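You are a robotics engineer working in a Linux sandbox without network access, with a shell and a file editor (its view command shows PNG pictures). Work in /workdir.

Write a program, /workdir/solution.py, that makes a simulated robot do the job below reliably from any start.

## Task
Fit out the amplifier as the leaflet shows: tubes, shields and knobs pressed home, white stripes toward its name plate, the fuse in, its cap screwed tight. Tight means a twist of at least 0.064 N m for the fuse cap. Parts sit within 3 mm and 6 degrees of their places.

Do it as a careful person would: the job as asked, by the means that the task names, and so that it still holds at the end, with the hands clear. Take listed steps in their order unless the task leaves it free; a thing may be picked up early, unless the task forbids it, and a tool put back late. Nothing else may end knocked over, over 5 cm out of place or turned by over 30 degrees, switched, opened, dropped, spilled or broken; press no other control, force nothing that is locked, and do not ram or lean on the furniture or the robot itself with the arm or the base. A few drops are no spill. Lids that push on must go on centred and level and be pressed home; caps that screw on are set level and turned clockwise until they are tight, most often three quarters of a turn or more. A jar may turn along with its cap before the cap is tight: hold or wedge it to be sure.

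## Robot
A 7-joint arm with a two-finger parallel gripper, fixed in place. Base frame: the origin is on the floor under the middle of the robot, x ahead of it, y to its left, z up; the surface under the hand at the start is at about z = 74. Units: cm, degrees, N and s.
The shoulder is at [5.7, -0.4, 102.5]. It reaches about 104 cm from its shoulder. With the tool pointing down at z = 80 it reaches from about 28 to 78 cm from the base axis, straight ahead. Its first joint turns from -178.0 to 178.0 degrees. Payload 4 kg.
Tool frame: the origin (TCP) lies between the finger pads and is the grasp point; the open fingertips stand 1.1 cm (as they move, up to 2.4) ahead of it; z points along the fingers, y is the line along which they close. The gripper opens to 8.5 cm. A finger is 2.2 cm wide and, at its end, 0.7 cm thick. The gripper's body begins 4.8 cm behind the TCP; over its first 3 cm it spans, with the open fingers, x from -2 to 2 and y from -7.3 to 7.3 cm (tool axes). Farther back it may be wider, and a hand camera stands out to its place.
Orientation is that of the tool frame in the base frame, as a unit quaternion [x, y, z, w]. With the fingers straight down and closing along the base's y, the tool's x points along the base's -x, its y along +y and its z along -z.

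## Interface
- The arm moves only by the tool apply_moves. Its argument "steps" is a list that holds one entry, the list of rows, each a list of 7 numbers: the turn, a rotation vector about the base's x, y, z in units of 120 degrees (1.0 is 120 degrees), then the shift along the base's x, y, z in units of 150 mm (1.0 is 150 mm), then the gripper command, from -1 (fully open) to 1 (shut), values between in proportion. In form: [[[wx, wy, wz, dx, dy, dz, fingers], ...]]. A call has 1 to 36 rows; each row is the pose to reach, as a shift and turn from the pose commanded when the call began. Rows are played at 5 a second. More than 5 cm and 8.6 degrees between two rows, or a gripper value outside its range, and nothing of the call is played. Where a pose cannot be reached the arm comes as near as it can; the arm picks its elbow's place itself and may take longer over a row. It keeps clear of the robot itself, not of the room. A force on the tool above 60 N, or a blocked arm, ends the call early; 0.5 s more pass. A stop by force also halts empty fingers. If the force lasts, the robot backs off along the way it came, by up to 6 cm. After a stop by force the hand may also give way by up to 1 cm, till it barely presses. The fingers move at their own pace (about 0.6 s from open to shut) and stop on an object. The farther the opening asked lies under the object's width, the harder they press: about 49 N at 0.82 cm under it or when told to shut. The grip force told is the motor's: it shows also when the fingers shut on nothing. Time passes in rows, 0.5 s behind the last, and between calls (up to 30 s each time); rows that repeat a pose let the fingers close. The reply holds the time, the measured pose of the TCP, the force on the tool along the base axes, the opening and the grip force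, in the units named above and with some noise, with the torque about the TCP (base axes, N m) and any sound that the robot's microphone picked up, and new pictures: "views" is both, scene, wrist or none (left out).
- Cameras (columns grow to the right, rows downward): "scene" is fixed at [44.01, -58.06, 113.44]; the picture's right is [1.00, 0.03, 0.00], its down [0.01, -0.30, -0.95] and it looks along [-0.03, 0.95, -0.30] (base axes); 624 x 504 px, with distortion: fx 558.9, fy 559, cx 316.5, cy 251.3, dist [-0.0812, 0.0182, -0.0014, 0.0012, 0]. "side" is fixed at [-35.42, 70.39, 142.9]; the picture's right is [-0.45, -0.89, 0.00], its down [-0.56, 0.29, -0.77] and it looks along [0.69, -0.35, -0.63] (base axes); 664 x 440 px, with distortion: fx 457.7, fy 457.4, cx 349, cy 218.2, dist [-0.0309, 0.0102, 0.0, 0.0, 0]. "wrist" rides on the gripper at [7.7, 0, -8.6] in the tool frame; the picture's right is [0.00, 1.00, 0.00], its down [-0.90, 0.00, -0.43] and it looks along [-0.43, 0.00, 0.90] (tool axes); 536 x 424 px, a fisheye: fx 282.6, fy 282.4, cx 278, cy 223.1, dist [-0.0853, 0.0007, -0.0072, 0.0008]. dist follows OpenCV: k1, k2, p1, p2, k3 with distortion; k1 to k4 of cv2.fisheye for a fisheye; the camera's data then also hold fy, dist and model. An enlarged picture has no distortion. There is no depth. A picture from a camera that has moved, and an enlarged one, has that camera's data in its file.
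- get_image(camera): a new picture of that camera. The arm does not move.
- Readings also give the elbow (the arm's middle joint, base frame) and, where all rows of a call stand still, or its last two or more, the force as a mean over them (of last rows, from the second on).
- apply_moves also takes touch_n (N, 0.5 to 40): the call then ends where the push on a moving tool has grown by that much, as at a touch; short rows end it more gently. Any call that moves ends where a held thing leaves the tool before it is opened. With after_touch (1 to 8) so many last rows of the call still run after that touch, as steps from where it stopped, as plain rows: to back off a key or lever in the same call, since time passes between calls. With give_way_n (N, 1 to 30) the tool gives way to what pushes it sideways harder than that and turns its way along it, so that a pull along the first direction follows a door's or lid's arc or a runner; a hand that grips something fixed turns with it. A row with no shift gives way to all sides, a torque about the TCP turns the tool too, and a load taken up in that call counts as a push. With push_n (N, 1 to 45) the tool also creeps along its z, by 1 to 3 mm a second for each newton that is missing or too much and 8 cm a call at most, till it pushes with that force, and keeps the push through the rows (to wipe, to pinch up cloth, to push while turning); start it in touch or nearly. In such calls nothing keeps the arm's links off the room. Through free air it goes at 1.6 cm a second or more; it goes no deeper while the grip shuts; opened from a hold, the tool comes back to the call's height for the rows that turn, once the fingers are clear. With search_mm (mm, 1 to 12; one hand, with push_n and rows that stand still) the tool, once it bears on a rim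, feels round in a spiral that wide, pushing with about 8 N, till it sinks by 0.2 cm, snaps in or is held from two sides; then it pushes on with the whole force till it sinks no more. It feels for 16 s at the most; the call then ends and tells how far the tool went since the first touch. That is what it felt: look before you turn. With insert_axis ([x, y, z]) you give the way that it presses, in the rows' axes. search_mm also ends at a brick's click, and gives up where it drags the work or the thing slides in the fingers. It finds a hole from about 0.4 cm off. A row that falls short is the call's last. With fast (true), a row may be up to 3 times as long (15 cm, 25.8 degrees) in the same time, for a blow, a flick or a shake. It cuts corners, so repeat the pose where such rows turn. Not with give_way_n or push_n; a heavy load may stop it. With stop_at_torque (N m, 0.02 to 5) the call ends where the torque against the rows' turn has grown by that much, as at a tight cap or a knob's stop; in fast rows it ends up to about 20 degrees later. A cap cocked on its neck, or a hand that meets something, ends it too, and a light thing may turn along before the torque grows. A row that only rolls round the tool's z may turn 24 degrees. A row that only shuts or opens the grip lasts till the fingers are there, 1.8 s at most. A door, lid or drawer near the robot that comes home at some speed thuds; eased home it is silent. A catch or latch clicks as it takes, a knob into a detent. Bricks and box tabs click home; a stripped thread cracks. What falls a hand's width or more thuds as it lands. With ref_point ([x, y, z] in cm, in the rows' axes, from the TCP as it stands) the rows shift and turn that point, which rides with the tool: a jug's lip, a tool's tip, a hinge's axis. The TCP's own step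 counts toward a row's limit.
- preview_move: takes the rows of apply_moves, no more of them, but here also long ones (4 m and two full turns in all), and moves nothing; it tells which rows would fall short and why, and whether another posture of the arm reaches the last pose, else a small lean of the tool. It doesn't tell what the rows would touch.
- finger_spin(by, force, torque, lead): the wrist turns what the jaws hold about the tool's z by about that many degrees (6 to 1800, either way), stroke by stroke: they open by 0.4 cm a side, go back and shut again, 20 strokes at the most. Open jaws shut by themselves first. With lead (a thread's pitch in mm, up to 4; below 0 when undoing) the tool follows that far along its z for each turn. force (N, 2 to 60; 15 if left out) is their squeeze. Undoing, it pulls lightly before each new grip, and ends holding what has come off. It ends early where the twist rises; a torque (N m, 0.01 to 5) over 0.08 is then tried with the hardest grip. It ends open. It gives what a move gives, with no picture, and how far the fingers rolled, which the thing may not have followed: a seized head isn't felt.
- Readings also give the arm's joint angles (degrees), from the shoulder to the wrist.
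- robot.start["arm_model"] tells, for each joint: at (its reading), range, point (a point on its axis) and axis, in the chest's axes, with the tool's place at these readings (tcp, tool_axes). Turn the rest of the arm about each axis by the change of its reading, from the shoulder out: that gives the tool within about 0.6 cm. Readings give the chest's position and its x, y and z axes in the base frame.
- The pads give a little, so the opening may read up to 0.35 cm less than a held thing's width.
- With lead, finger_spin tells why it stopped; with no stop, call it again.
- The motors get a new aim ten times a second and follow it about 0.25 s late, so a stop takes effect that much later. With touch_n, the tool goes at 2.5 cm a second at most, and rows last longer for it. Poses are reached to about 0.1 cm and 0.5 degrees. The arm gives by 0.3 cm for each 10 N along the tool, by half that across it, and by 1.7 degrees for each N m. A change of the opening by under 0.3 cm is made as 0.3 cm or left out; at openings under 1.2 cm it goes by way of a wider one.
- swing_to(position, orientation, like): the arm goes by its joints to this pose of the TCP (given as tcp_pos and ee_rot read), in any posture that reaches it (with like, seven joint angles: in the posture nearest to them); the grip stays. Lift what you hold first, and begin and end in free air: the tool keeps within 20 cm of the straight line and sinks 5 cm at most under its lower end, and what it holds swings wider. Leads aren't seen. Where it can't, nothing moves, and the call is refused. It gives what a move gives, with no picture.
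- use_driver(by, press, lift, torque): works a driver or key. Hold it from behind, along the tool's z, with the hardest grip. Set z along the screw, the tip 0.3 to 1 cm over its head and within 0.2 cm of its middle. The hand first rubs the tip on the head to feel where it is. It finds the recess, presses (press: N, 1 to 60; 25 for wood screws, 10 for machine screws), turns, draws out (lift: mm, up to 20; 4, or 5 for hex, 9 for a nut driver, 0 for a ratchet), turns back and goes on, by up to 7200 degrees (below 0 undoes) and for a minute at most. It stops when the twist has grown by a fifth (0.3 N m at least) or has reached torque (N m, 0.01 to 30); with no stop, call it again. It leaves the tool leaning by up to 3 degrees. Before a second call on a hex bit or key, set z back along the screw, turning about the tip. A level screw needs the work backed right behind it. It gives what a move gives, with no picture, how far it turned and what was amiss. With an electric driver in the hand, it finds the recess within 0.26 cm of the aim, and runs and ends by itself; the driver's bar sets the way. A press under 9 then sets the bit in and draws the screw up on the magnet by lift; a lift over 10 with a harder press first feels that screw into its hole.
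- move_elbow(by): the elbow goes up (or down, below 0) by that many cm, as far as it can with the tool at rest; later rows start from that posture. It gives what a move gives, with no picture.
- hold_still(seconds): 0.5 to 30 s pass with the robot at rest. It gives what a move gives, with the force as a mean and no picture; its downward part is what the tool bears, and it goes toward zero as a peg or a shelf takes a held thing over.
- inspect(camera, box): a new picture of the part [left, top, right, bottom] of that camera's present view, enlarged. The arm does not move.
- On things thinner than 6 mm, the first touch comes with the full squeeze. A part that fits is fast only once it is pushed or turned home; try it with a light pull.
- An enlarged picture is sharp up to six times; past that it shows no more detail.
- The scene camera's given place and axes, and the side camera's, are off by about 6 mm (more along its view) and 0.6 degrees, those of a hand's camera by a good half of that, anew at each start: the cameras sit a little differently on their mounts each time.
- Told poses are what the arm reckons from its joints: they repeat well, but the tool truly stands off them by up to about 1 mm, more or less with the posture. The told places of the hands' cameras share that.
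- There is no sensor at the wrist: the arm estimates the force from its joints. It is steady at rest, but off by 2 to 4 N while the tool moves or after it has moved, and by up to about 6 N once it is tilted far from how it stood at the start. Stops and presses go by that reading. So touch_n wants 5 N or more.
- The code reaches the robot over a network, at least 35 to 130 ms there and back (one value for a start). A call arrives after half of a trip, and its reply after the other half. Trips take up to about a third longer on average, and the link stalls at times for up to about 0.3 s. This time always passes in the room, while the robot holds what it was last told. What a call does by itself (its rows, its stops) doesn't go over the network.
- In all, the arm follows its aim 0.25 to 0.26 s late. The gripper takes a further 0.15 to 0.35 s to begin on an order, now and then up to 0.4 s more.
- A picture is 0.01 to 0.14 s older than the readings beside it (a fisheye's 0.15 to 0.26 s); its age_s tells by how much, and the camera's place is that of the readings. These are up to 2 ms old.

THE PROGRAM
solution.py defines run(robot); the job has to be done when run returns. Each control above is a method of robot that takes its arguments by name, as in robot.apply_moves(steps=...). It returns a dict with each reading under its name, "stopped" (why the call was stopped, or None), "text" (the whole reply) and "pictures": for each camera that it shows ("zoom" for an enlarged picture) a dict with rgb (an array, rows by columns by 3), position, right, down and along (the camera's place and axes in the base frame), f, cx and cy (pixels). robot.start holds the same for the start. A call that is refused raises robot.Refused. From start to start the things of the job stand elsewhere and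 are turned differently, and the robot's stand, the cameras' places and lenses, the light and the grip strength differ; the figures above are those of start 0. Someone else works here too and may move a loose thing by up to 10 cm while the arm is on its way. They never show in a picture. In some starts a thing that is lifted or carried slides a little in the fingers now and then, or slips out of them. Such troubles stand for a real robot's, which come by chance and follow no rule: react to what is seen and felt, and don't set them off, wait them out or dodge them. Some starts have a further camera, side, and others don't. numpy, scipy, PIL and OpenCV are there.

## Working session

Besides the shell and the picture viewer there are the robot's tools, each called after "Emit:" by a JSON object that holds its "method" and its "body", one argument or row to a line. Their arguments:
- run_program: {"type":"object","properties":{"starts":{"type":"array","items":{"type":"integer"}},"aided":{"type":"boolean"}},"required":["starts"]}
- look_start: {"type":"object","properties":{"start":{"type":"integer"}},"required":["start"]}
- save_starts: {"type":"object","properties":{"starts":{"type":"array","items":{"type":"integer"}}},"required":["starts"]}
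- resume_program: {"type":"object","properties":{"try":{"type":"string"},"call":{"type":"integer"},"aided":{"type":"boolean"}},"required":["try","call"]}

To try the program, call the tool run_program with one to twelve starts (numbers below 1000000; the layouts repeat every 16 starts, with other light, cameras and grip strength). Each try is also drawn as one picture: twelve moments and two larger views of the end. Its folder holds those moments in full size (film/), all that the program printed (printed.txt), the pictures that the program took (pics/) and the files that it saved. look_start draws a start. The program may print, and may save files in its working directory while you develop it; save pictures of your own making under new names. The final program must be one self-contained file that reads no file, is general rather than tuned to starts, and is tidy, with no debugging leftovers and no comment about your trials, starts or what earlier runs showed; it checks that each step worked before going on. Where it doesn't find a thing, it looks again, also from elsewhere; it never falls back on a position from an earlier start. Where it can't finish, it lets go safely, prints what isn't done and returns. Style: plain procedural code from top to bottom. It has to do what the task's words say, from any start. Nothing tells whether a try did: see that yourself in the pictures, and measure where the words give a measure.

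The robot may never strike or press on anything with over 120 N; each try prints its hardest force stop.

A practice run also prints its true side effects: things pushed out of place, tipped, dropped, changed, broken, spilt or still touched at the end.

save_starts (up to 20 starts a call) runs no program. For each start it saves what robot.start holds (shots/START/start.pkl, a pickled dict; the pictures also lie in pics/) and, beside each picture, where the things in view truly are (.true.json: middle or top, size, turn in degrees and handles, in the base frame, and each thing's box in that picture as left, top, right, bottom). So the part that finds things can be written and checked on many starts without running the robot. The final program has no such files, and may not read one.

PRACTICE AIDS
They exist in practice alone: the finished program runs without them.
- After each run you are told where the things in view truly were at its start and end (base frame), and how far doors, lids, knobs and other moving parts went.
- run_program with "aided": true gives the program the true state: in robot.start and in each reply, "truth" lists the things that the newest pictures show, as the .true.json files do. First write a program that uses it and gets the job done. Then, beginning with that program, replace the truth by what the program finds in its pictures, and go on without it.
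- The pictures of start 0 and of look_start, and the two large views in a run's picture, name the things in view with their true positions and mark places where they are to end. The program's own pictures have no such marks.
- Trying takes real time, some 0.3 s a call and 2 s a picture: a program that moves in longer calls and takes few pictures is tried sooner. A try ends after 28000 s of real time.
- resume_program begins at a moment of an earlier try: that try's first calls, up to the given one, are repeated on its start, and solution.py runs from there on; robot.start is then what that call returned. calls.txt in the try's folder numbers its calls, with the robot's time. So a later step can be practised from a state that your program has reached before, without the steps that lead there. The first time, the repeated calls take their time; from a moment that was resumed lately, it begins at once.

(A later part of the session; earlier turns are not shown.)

```bash
cd /workdir && wc -l src/*.py dev/*.py && cat build.sh && cat src/00_head.py src/10_geometry.py src/20_kinematics.py src/30_shapes.py
```

```text
   19 src/00_head.py
   87 src/10_geometry.py
   48 src/20_kinematics.py
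   91 src/30_shapes.py
  132 src/35_world.py
  122 src/40_motion.py
  254 src/50_vision.py
  131 src/55_amplifier.py
  233 src/60_parts.py
  143 src/70_planning.py
   11 src/90_main.py
   19 dev/common.py
   37 dev/off.py
    7 dev/stock.py
   26 dev/survey.py
 1360 total
#!/bin/bash
# build.sh [extra dev files]  -> solution.py
cd /workdir; cat src/*.py "$@" > solution.py; python3 -m py_compile solution.py
"""Fits out the tube amplifier in the order of its leaflet.

The hand camera finds the amplifier and is calibrated on its sockets. Every part is found by fitting its
outline to pictures, stood upright first if it lies, taken from above, measured in the hand, pressed or
screwed home, and checked in place. Lengths are in cm, angles in degrees, poses are 4 x 4 matrices.
"""
from types import SimpleNamespace

import cv2
import numpy as np
from scipy import ndimage
from scipy.optimize import least_squares
from scipy.spatial.transform import Rotation


class Trouble(Exception):
    """A step did not work out; the message says how."""


# ---------------------------------------------------------------- geometry

EX, EY, EZ = np.eye(3)


def unit(v):
    v = np.asarray(v, float)
    return v / np.maximum(np.linalg.norm(v, axis=-1, keepdims=True), 1e-12)


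def pose(rotation=np.eye(3), position=(0, 0, 0)):
    """One 4 x 4 pose, or a stack of them."""
    rotation, position = np.asarray(rotation, float), np.asarray(position, float)
    result = np.zeros(np.broadcast_shapes(rotation.shape[:-2], position.shape[:-1]) + (4, 4))
    result[..., :3, :3], result[..., :3, 3], result[..., 3, 3] = rotation, position, 1
    return result


def shift(vector):
    return pose(position=vector)


def turn(axis, degrees=1.0):
    """The pose that turns about an axis through the origin."""
    vector = np.asarray(axis, float) * np.radians(degrees)[..., None]
    return pose(Rotation.from_rotvec(vector.reshape(-1, 3)).as_matrix().reshape(vector.shape + (3,)))


def inverse(frame):
    rotation = np.swapaxes(frame[..., :3, :3], -1, -2)
    return pose(rotation, -(rotation @ frame[..., :3, 3:])[..., 0])


def place(frame, points):
    """Points of a frame (or of each frame of a stack) in its parent's axes."""
    points = np.asarray(points, float)
    if points.ndim == 1:
        return frame[..., :3, :3] @ points + frame[..., :3, 3]
    return points @ np.swapaxes(frame[..., :3, :3], -1, -2) + frame[..., None, :3, 3]


def twist(step):
    """The pose for a small step: three shifts in cm, then three turns in degrees."""
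    return shift(step[:3]) @ turn(step[3:])


def turn_between(first, second):
    """The rotation vector in degrees that takes the first orientation to the second."""
    change = second[..., :3, :3] @ np.swapaxes(first[..., :3, :3], -1, -2)
    return Rotation.from_matrix(change.reshape(-1, 3, 3)).as_rotvec(degrees=True).reshape(change.shape[:-1])


def angle(first, second):
    return np.degrees(np.arccos(np.clip(np.sum(unit(first) * unit(second), axis=-1), -1, 1)))


def bearing(vector):
    return np.degrees(np.arctan2(vector[..., 1], vector[..., 0]))


def wrapped(degrees):
    return (degrees + 180) % 360 - 180


def ring(degrees):
    """Level unit vectors with these bearings."""
    radians = np.radians(degrees)
    return np.stack([np.cos(radians), np.sin(radians), np.zeros_like(radians)], axis=-1)


def grid(*ranges):
    """All combinations of the given values, one to a row."""
    return np.stack(np.meshgrid(*ranges, indexing="ij"), axis=-1).reshape(-1, len(ranges)).astype(float)


def distance(first, second):
    return np.linalg.norm(first[..., :3, 3] - second[..., :3, 3], axis=-1)


def between(first, second, step=3.0, step_degrees=6.0):
    """Poses along the straight way from the first pose (left out) to the second."""
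    rotation = turn_between(first, second)
    count = int(np.ceil(max(distance(first, second) / step, np.linalg.norm(rotation) / step_degrees, 1)))
    share = np.arange(1, count + 1)[:, None] / count
    return pose((turn(rotation * share) @ first)[:, :3, :3], first[:3, 3] + share * (second - first)[:3, 3])


# ---------------------------------------------------------------- the arm's joints

JOINT_MARGIN = np.array([10, 10, 10, 12, 12, 7, 14])
FINGERS_DOWN = turn(EY, 180)


def arm_chain(job, joints):
    """For a stack of joint angles: the tool's poses, and each joint's point and axis."""
    model = job.arm
    frame = np.tile(job.chest, (len(joints), 1, 1))
    points, axes = [], []
    for index, (point, axis) in enumerate(zip(model["point"], unit(model["axis"]))):
        points.append(place(frame, point))
        axes.append(frame[:, :3, :3] @ axis)
        frame = frame @ shift(point) @ turn(axis, joints[:, index] - model["at"][index]) @ shift(-point)
    return frame @ pose(model["tool_axes"].T, model["tcp"]), np.stack(points, 1), np.stack(axes, 1)


def solve_joints(job, targets, joints):
    """Joint angles near the given ones for each target pose, and whether they reach it well inside their ranges."""
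    joints = np.array(np.broadcast_to(joints, (len(targets), 7)), float)
    ease = np.array([1, 1, 0.25, 1, 1, 1, 1])
    for _ in range(16):
        tools, points, axes = arm_chain(job, joints)
        error = np.hstack([(targets - tools)[:, :3, 3] / 30, np.radians(turn_between(tools, targets))])
        jacobian = np.concatenate([np.cross(axes, tools[:, None, :3, 3] - points) / 30, axes], axis=2) * ease[:, None]
        normal = np.swapaxes(jacobian, 1, 2) @ jacobian + 0.002 * np.eye(6)
        step = np.degrees(jacobian @ np.linalg.solve(normal, error[..., None]))[..., 0] * ease
        joints = wrapped(joints + step * np.minimum(1, 35 / (np.abs(step).max(axis=1, keepdims=True) + 1e-9)))
    low, high = job.arm["range"].T
    inside = np.all((joints > low + JOINT_MARGIN) & (joints < high - JOINT_MARGIN), axis=1)
    return joints, inside & (np.abs(error).max(axis=1) < 0.004)


def postures(job, targets):
    """Elbow-up joint angles for each target pose, and a cost that is infinite out of reach."""
    wrists = place(targets, [0, 0, -31]) - place(job.chest, job.arm["point"][1])
    joints = np.tile([0.0, 35, 0, 80, 0, 65, 0], (len(targets), 1))
    joints[:, 0] = bearing(wrists)
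    tools = arm_chain(job, joints)[0]
    joints[:, 6] = -np.sum(turn_between(tools, targets) * tools[:, :3, 2], axis=1)
    joints, reached = solve_joints(job, targets, joints)
    strain = (np.maximum(np.abs(joints[:, 6]) - 130, 0) / 30 + np.maximum(30 - joints[:, 3], 0) / 15
              + np.maximum(25 - joints[:, 5], 0) / 12 + np.maximum(joints[:, 5] - 100, 0) / 10
              + np.maximum(np.abs(joints[:, 4]) - 70, 0) / 40)
    return joints, np.where(reached & (joints[:, 5] > 8), strain, np.inf)


# ---------------------------------------------------------------- the things and their sizes

# The amplifier's frame lies on the floor under the middle of the chassis; the name plate faces its -y.
TABLE_TOP, BOARD_TOP, BLOCK_TOP, RACK_TOP, CHASSIS_TOP = 74.0, 75.2, 76.4, 76.6, 80.2
SURFACES = [((-200, 200), (-200, 200), TABLE_TOP), ((-36, 36), (-14, 14), BOARD_TOP), ((30, 33), (-9, -6), BLOCK_TOP),
            ((-34.5, -22), (-11, 11), RACK_TOP), ((-17, 17), (-10, 10), CHASSIS_TOP)]
BIG_SOCKETS = [(x, 5.5, 81.4) for x in (-5.2, 0.0, 5.2)]
SMALL_SOCKETS = [(x, -1.8, 81.1) for x in (-5.5, 0.0, 5.5)]
FUSE_HOLDER = (-12.45, -5.0, 82.0)
SHAFTS = [(7.0, -7.2, 81.75), (13.5, -7.2, 81.75)]
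BIG_HOLES = [(-31.5, y, RACK_TOP) for y in (-7.5, 0.0, 7.5)]
SMALL_HOLES = [(-24.5, y, RACK_TOP) for y in (-7.5, 0.0, 7.5)]
FUSE_HOLES = [(31.5, -7.5, BLOCK_TOP)]
LEAFLET_FACE = np.array([[-21, 0, 74.4], [21, 0, 74.4], [21, 15, 100.4], [-21, 15, 100.4]])
BASKET_RIM = np.array([[-12.4, -15.4, 83], [12.4, -15.4, 83], [12.4, 15.4, 83], [-12.4, 15.4, 83]])


def round_shape(hull, rims, sides=None, opaque=None, paint=(), **more):
    """A thing that is round about its z axis, made of pieces (foot, head, radius at foot, radius at head).

    hull: the room it takes; rims: the circles (height, radius) that it shows; sides: the pieces whose sides
    show; opaque: the pieces that hide others; paint: pieces with their colour.
    """
    sides = sides or hull
    return SimpleNamespace(hull=hull, rims=np.array(rims), sides=sides, opaque=np.array(opaque or sides), paint=paint,
                           length=hull[-1][1], radius=max(max(piece[2:]) for piece in hull), **more)


def big_tube(length, upper_disc, shoulder, crown, colour):
    base, cone = (1.0, 2.98, 1.58, 1.58), (shoulder, crown, 1.57, 1.13)
    return round_shape(
        hull=[(0, 1.0, 0.98, 0.98), (1.0, shoulder + 0.3, 1.6, 1.6), (shoulder + 0.3, length, 1.3, 1.3)],
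        rims=[(1.0, 1.58), (2.98, 1.58), (3.73, 1.355), (upper_disc, 1.355), (crown - 0.07, 1.1)],
        sides=[base, (3.5, shoulder, 1.58, 1.58), cone],
        opaque=[(0, 1.0, 0.9, 0.9), base, (3.65, 3.73, 1.35, 1.35), (3.73, upper_disc, 0.7, 0.7),
                (upper_disc - 0.08, upper_disc, 1.35, 1.35), (shoulder - 0.1, crown - 0.07, 1.45, 1.1)],
        paint=[(base, colour)], width=3.16, grip=(1.0, shoulder), holes=BIG_HOLES, sink=1.0, seat=80.4,
        stripe=[(1.58, height) for height in np.linspace(1.25, 2.65, 8)])


# A part's origin is the middle of its foot, and its stripe (radius, height) faces its -y. grip: between which
# heights it may be held; holes: where it can stand, sink: how deep; seat: its foot's height when it is home.
SHAPES = {
    "rectifier": big_tube(8.1, 6.8, 7.08, 7.82, "red"),
    "power tube": big_tube(9.9, 7.59, 8.42, 9.52, "black"),
    "small tube": round_shape(
        hull=[(0, 0.7, 0.65, 0.65), (0.7, 5.6, 1.05, 1.05)],
        rims=[(0.7, 1.05), (1.1, 1.05), (1.85, 0.89), (4.0, 0.89), (4.68, 0.9), (5.36, 0.72)],
        sides=[(0.7, 4.68, 1.05, 1.05), (4.68, 5.36, 0.9, 0.72)],
        opaque=[(0, 0.7, 0.6, 0.6), (0.7, 1.1, 1.05, 1.05), (1.77, 1.85, 0.89, 0.89), (1.85, 4.0, 0.5, 0.5),
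                (3.92, 4.0, 0.89, 0.89), (4.68, 5.36, 0.9, 0.72)],
        width=2.1, grip=(1.4, 4.7), holes=SMALL_HOLES, sink=0.7, seat=80.4, stripe=None),
    "shield": round_shape(
        hull=[(0, 6.4, 1.44, 1.44)], rims=[(0, 1.3), (0, 1.44), (1.1, 1.47), (6.4, 1.44), (6.4, 0.49)],
        paint=[((0, 6.4, 1.44, 1.44), "metal")], width=2.88, grip=(1.3, 6.4), holes=[], sink=0.0, seat=80.2, stripe=None),
    "fuse": round_shape(
        hull=[(0, 3.2, 0.315, 0.315)], rims=[(height, 0.315) for height in (0, 0.6, 2.6, 3.2)],
        opaque=[(0, 0.6, 0.315, 0.315), (2.6, 3.2, 0.315, 0.315)],
        width=0.63, grip=(0.0, 3.2), holes=FUSE_HOLES, sink=1.2, seat=80.4, stripe=None),
    "fuse cap": round_shape(
        hull=[(0, 1.15, 1.15, 1.15), (1.15, 3.0, 1.19, 1.19)], rims=[(0, 0.81), (0, 1.15), (3.0, 1.15), (3.0, 0.85)],
        opaque=[(0, 3.0, 1.15, 1.15)],
        paint=[((0, 3.0, 1.15, 1.15), "black"), ((3.0, 3.01, 0.8, 0.0), "yellow"), ((-0.01, 0, 0.0, 1.1), "black")],
        width=2.36, grip=(0.2, 3.0), holes=[], sink=0.0, seat=81.0, stripe=None),
    "knob": round_shape(
        hull=[(0, 0.42, 1.24, 1.24), (0.42, 1.83, 1.06, 1.05)], rims=[(0, 0.33), (0, 1.24), (0.42, 1.24), (1.83, 1.03)],
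        paint=[((0.42, 1.83, 1.06, 1.05), "black"), ((1.83, 1.84, 1.0, 0.1), "black"), ((-0.01, 0, 0.1, 1.2), "black")],
        width=2.12, grip=(0.5, 1.8), holes=[], sink=0.0, seat=80.5,
        stripe=[(1.09, height) for height in np.linspace(0.6, 1.7, 5)] + [(radius, 1.86) for radius in np.linspace(0.35, 0.95, 5)]),
}

# Fittings have their origin at their top.
BIG_SOCKET = round_shape(hull=[(-1.2, 0, 1.653, 1.653)], rims=[(0, 1.653), (0, 1.06)])
SMALL_SOCKET = round_shape(hull=[(-0.9, 0, 1.223, 1.223)], rims=[(0, 1.223), (0, 0.73)])
HOLDER = round_shape(hull=[(-1.8, -1.45, 1.1, 1.1), (-1.45, 0, 0.68, 0.68)], rims=[(-1.8, 1.1), (-1.45, 1.1), (0, 0.68), (0, 0.46)])
SHAFT = round_shape(hull=[(-1.55, -1.35, 0.6, 0.6), (-1.35, 0, 0.3, 0.3)], rims=[(-1.35, 0.295)], sides=[(-1.35, -0.25, 0.295, 0.295)])
FITTINGS = ([(BIG_SOCKET, spot) for spot in BIG_SOCKETS] + [(SMALL_SOCKET, spot) for spot in SMALL_SOCKETS]
            + [(HOLDER, FUSE_HOLDER)] + [(SHAFT, spot) for spot in SHAFTS])

# The leaflet's steps: the kind of part and the fitting that it goes to.
STEPS = ([("rectifier", FITTINGS[0])] + [("power tube", fitting) for fitting in FITTINGS[1:3]]
         + [(kind, fitting) for kind in ("small tube", "shield") for fitting in FITTINGS[3:6]]
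         + [("fuse", FITTINGS[6]), ("fuse cap", FITTINGS[6])] + [("knob", fitting) for fitting in FITTINGS[7:]])
WORK_AREA = ((-53.5, -20.5), (54.0, 25.0))
SURE_MATCH = 0.33

# The hand camera's place on the tool, as its readings give it.
CAMERA_MOUNT = pose(np.array([[0, 1, 0], [-0.9026, 0, -0.4305], [-0.4305, 0, 0.9026]]).T, (7.7, 0, -8.63))
FULL_OPENING = 8.5
```

```bash
cd /workdir && cat src/35_world.py src/40_motion.py
```

```text
# ---------------------------------------------------------------- obstacles

def box(frame, *spans):
    """An obstacle (pose of its middle, half sizes, whether it is round) from its spans along x, y and z."""
    low, high = np.sort(np.array(spans, float)).T
    return frame @ shift((low + high) / 2), (high - low) / 2, False


def drum(frame, radius, heights):
    return box(frame, (-radius, radius), (-radius, radius), heights)[:2] + (True,)


def hull_drums(shape, frame):
    return [drum(frame, max(lower, upper), (foot, head)) for foot, head, lower, upper in shape.hull]


def fixed_things(job):
    found = [box(job.amp, xs, ys, (0, top)) for xs, ys, top in SURFACES] + job.bystanders
    for side in (-1, 1):
        found.append(box(job.amp, (9.3 * side, 16.1 * side), (3.7, 7.7), (CHASSIS_TOP, 87.2)))
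        found.append(box(job.amp, (9.8 * side, 15.6 * side), (2.2, 9.2), (CHASSIS_TOP, 86.8)))
    for shape, spot in FITTINGS:
        found += hull_drums(shape, job.amp @ shift(spot))
    return found


def obstacles(job, without=()):
    """All that is known to be in the room, apart from the given parts and the one in the hand."""
    column = [drum(shift(place(job.chest, job.arm["point"][0]) * [1, 1, 0]), 9.0, (0, 110))]
    found = column if job.amp is None else column + fixed_things(job)
    for part in job.parts:
        if part is not job.held and not any(part is other for other in without):
            found += hull_drums(part.shape, part.pose)
    return found


def clearance(things, points, margins=0.0, cap=3.0):
    """For each row of points (rows x points x 3), the least room left between its points and the things."""
    flat = points.reshape(-1, 3).astype(np.float32)
    margins = np.broadcast_to(margins, points.shape[:-1]).ravel()
    room = np.full(len(flat), cap, np.float32)
    for frame, half, is_round in things:
        extent = np.abs(frame[:3, :3]) @ half + cap
        near = np.flatnonzero(flat[:, 2] - margins < frame[2, 3] + extent[2])
        for axis in (0, 1):
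            near = near[np.abs(flat[near, axis] - frame[axis, 3]) - margins[near] < extent[axis]]
        local = np.abs(place(inverse(frame), flat[near]))
        if is_round:
            local, half = np.column_stack([np.hypot(local[:, 0], local[:, 1]), local[:, 2]]), half[1:]
        beyond = local - half
        gap = np.linalg.norm(np.maximum(beyond, 0), axis=1) + np.minimum(beyond.max(axis=1), 0)
        room[near] = np.minimum(room[near], gap - margins[near])
    return room.reshape(points.shape[:-1]).min(axis=-1)


def ray_spans(things, starts, rays, shrink=0.0):
    """Where each ray enters and leaves each thing, in lengths of the ray (things x rays); a miss leaves first."""
    frames = inverse(np.array([thing[0] for thing in things]))
    half = np.array([thing[1] for thing in things])[:, None] - shrink
    is_round = np.array([thing[2] for thing in things])
    starts = place(frames, np.broadcast_to(starts, rays.shape))
    rays = rays @ np.swapaxes(frames[:, :3, :3], 1, 2) + 1e-9
    middle, reach = -starts / rays, half / np.abs(rays)
    flat_starts, flat_rays = starts[is_round, :, :2], rays[is_round, :, :2]
    pace = np.sum(flat_rays ** 2, axis=-1)
    closest = -np.sum(flat_starts * flat_rays, axis=-1) / pace
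    inside = (half[is_round, :, 0] ** 2 - np.sum((flat_starts + closest[..., None] * flat_rays) ** 2, axis=-1)) / pace
    middle[is_round, :, :2] = closest[..., None]
    reach[is_round, :, :2] = (np.sign(inside) * np.sqrt(np.abs(inside)))[..., None]
    return (middle - reach).max(axis=-1), (middle + reach).min(axis=-1)


def out_of_sight(things, points, eye):
    enter, leave = ray_spans(things, points, eye - points, shrink=0.06)
    return np.any((enter < leave) & (leave > 0) & (enter < 1), axis=0)


def surface_height(job, points):
    """The height of the surface under each point."""
    x, y, _ = np.moveaxis(place(inverse(job.amp), points), -1, 0)
    height = np.zeros(x.shape)
    for (left, right), (front, back), top in SURFACES:
        height[(x > left) & (x < right) & (y > front) & (y < back)] = top
    return height


def fingertip_reach(opening):
    """How far the fingertips stand ahead of the TCP at this opening."""
    return np.sqrt(5.75 ** 2 - (opening / 2 - 0.57) ** 2) - 3.3


def hand_boxes(opening, tool=np.eye(4)):
    """The fingers from their tips back (four boxes each), then the palm and what is mounted on the hand."""
    tip, inner = fingertip_reach(opening), opening / 2
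    found = []
    for width, outer, heights in ((1.1, inner + 0.75, (tip - 0.8, tip)), (1.1, inner + 1.35, (tip - 4.2, tip - 0.7)),
                                  (1.5, inner + 3.2, (tip - 5.6, tip - 4.1)), (1.95, inner / 2 + 5.3, (-8.6, tip - 5.6))):
        found += [box(tool, (-width, width), (side * inner, side * outer), heights) for side in (-1, 1)]
    return found + [box(tool, (-2, 2), (-2, 2), (-9, -4.8)), box(tool, (-5.3, -3), (-1.7, 1.7), (-11.8, -8.1)),
                    box(tool, (6.5, 9.8), (-1.3, 1.3), (-14.1, -8.3)), box(tool, (3, 7.8), (-4.5, 4.5), (-16.4, -14.1))]


def hand_points(opening):
    """Points all over the hand and wrist in the tool's frame, and the room that each needs."""
    points, margins = [], []
    for index, (frame, half, _) in enumerate(hand_boxes(opening)):
        spacing, margin = (0.56, 0.0) if index < 2 else (0.85, 0.1) if index < 4 else (1.5, 0.35) if index < 9 else (1.7, 0.7)
        lattice = grid(*[np.linspace(-1, 1, int(np.ceil(2 * size / spacing)) + 1) for size in half])
        lattice = lattice[np.abs(lattice).max(axis=1) == 1]
        points.append(place(frame, lattice * half))
        margins.append(np.full(len(lattice), margin))
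    points.append(np.outer([-11.5, -14, -17, -20, -24, -28, -31], EZ))
    margins.append([4.6, 4.6, 4.8, 5.0, 5.5, 6.0, 7.0])
    return np.vstack(points), np.concatenate(margins)


def hull_points(shape):
    """Points all over a part, in its own frame."""
    return np.vstack([ring(np.arange(0, 360, 30)) * max(lower, upper) + height * EZ
                      for foot, head, lower, upper in shape.hull
                      for height in np.linspace(foot, head, int(head - foot) + 2)])


def hand_clearance(job, tools, opening, things):
    """The room round the hand, with the part that it holds, at each of the tool's poses."""
    points, margins = hand_points(opening)
    if job.held:
        carried = place(job.in_hand, hull_points(job.held.shape))
        points, margins = np.vstack([points, carried]), np.concatenate([margins, np.zeros(len(carried))])
    return clearance(things + job.unexplored, place(tools, points), margins)


# ---------------------------------------------------------------- moving

def tool_pose(job):
    return pose(Rotation.from_quat(job.reading["ee_rot"]).as_matrix(), job.reading["tcp_pos"])


def note(job, reading, aim=None):
    """Keeps a reading, and the pose that the arm now aims at: where it stands, unless it got to the given one."""
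    job.reading, job.at_rest = reading, False
    tool = tool_pose(job)
    arrived = (aim is not None and not reading["stopped"] and distance(aim, tool) < 0.25
               and np.linalg.norm(turn_between(aim, tool)) < 1.2)
    job.aim = aim if arrived else tool
    return arrived


def rest(job):
    """Lets the arm come to rest, if it has just moved."""
    if not job.at_rest:
        job.reading, job.at_rest = job.robot.hold_still(seconds=0.7), True


def play(job, poses, opening=None, **options):
    """Moves the tool through the poses, one to a row; tells whether it got to the last."""
    job.opening = job.opening if opening is None else opening
    fingers = float(np.clip(1 - 2 * job.opening / FULL_OPENING, -1, 1))
    while len(poses):
        count = min(36, int(np.argmax(np.append(np.linalg.norm(turn_between(job.aim, poses), axis=1) > 110, True))))
        now, poses = poses[:count], poses[count:]
        rows = np.column_stack([turn_between(job.aim, now) / 120, (now - job.aim)[:, :3, 3] / 15, np.full(count, fingers)])
        reading = job.robot.apply_moves(steps=[rows.tolist()], views="none", **options)
        if not note(job, reading, now[-1]):
            return False
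    return True


def glide(job, *targets, step=3.5, **options):
    """Moves the tool along straight lines through the targets."""
    corners = [job.aim, *targets]
    return play(job, np.concatenate([between(first, second, step, 2.2 * step)
                                     for first, second in zip(corners, corners[1:])]), **options)


def set_fingers(job, opening):
    play(job, job.aim[None], opening)


def swing(job, target, joints):
    """Goes to the target by the arm's joints, in two halves if the whole is refused."""
    quaternion = Rotation.from_matrix(target[:3, :3]).as_quat()
    try:
        return note(job, job.robot.swing_to(position=target[:3, 3].tolist(), orientation=quaternion.tolist(),
                                            like=joints.tolist()), target)
    except job.robot.Refused:
        start = np.array(job.reading["joint angles"])
        if np.abs(joints - start).max() < 30:
            return glide(job, target)
        halfway = (start + joints) / 2
        return swing(job, arm_chain(job, halfway[None])[0][0], halfway) and swing(job, target, joints)


def raised(job, tool, joints, height):
    """The pose that much higher, drawn toward the robot as far as its reach needs, with its joint angles."""
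    inward = unit((place(job.chest, job.arm["point"][1]) - tool[:3, 3]) * [1, 1, 0])
    poses = shift(height * (EZ + np.outer([0, 0.3, 0.6, 1.0], inward))) @ tool
    solved, reached = solve_joints(job, poses, joints)
    return (poses[np.argmax(reached)], solved[np.argmax(reached)]) if reached.any() else (tool, joints)


def plan_way(job, target, joints):
    """The lowest way to the target with room all along it: straight up, across, and straight down.

    Returns the two upper corners, and the joint angles to swing to between them (None: go straight).
    """
    things = obstacles(job)
    opening = job.reading["finger_gap"]
    start = np.array(job.reading["joint angles"])
    ends = hand_clearance(job, np.array([job.aim, target]), opening, things)
    best = (-np.inf, None)
    for level in sorted({min(job.aim[2, 3], target[2, 3]), max(job.aim[2, 3], target[2, 3]), *range(84, 116, 4)}):
        if level < min(job.aim[2, 3], target[2, 3]):
            continue
        first, first_joints = raised(job, job.aim, start, max(level - job.aim[2, 3], 0))
        last, last_joints = raised(job, target, joints, max(level - target[2, 3], 0))
        change = np.abs(last_joints - first_joints).max()
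        straight = change < 35 and abs(first_joints[2]) < 20
        if straight:
            across = between(first, last, 1.5, 4)
        else:
            across = arm_chain(job, np.linspace(first_joints, last_joints, int(change / 2.5) + 2))[0]
        legs = [between(job.aim, first, 1.0), across, between(last, target, 1.0)]
        wanted = [min(1.0, ends[0] - 0.1), min(1.0, *ends) - 0.1 if straight else 1.8, min(1.0, ends[1] - 0.1)]
        spare = min(hand_clearance(job, leg, opening, things).min() - room for leg, room in zip(legs, wanted))
        if spare > best[0]:
            best = (spare, (first, last, None if straight else last_joints))
        if spare >= 0:
            break
    if best[0] < -0.9:
        raise Trouble("no free way for the hand")
    return best[1]


def travel(job, target):
    """Takes the tool to the target, clear of all that is known."""
    joints, strain = postures(job, target[None])
    if np.isinf(strain[0]):
        raise Trouble("a pose is out of reach")
    for _ in range(3):
        first, last, swing_joints = plan_way(job, target, joints[0])
        if swing_joints is None:
            arrived = glide(job, *[corner for corner in (first, last)
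                                   if min(distance(corner, job.aim), distance(corner, target)) > 0.01], target)
        else:
            arrived = ((distance(job.aim, first) < 0.01 or glide(job, first)) and swing(job, last, swing_joints)
                       and (distance(last, target) < 0.01 or glide(job, target)))
        if arrived:
            return
        if job.reading["stopped"]:
            raise Trouble(f"the arm stopped on its way ({job.reading['stopped']})")
    raise Trouble("the arm fell short of a pose")
```

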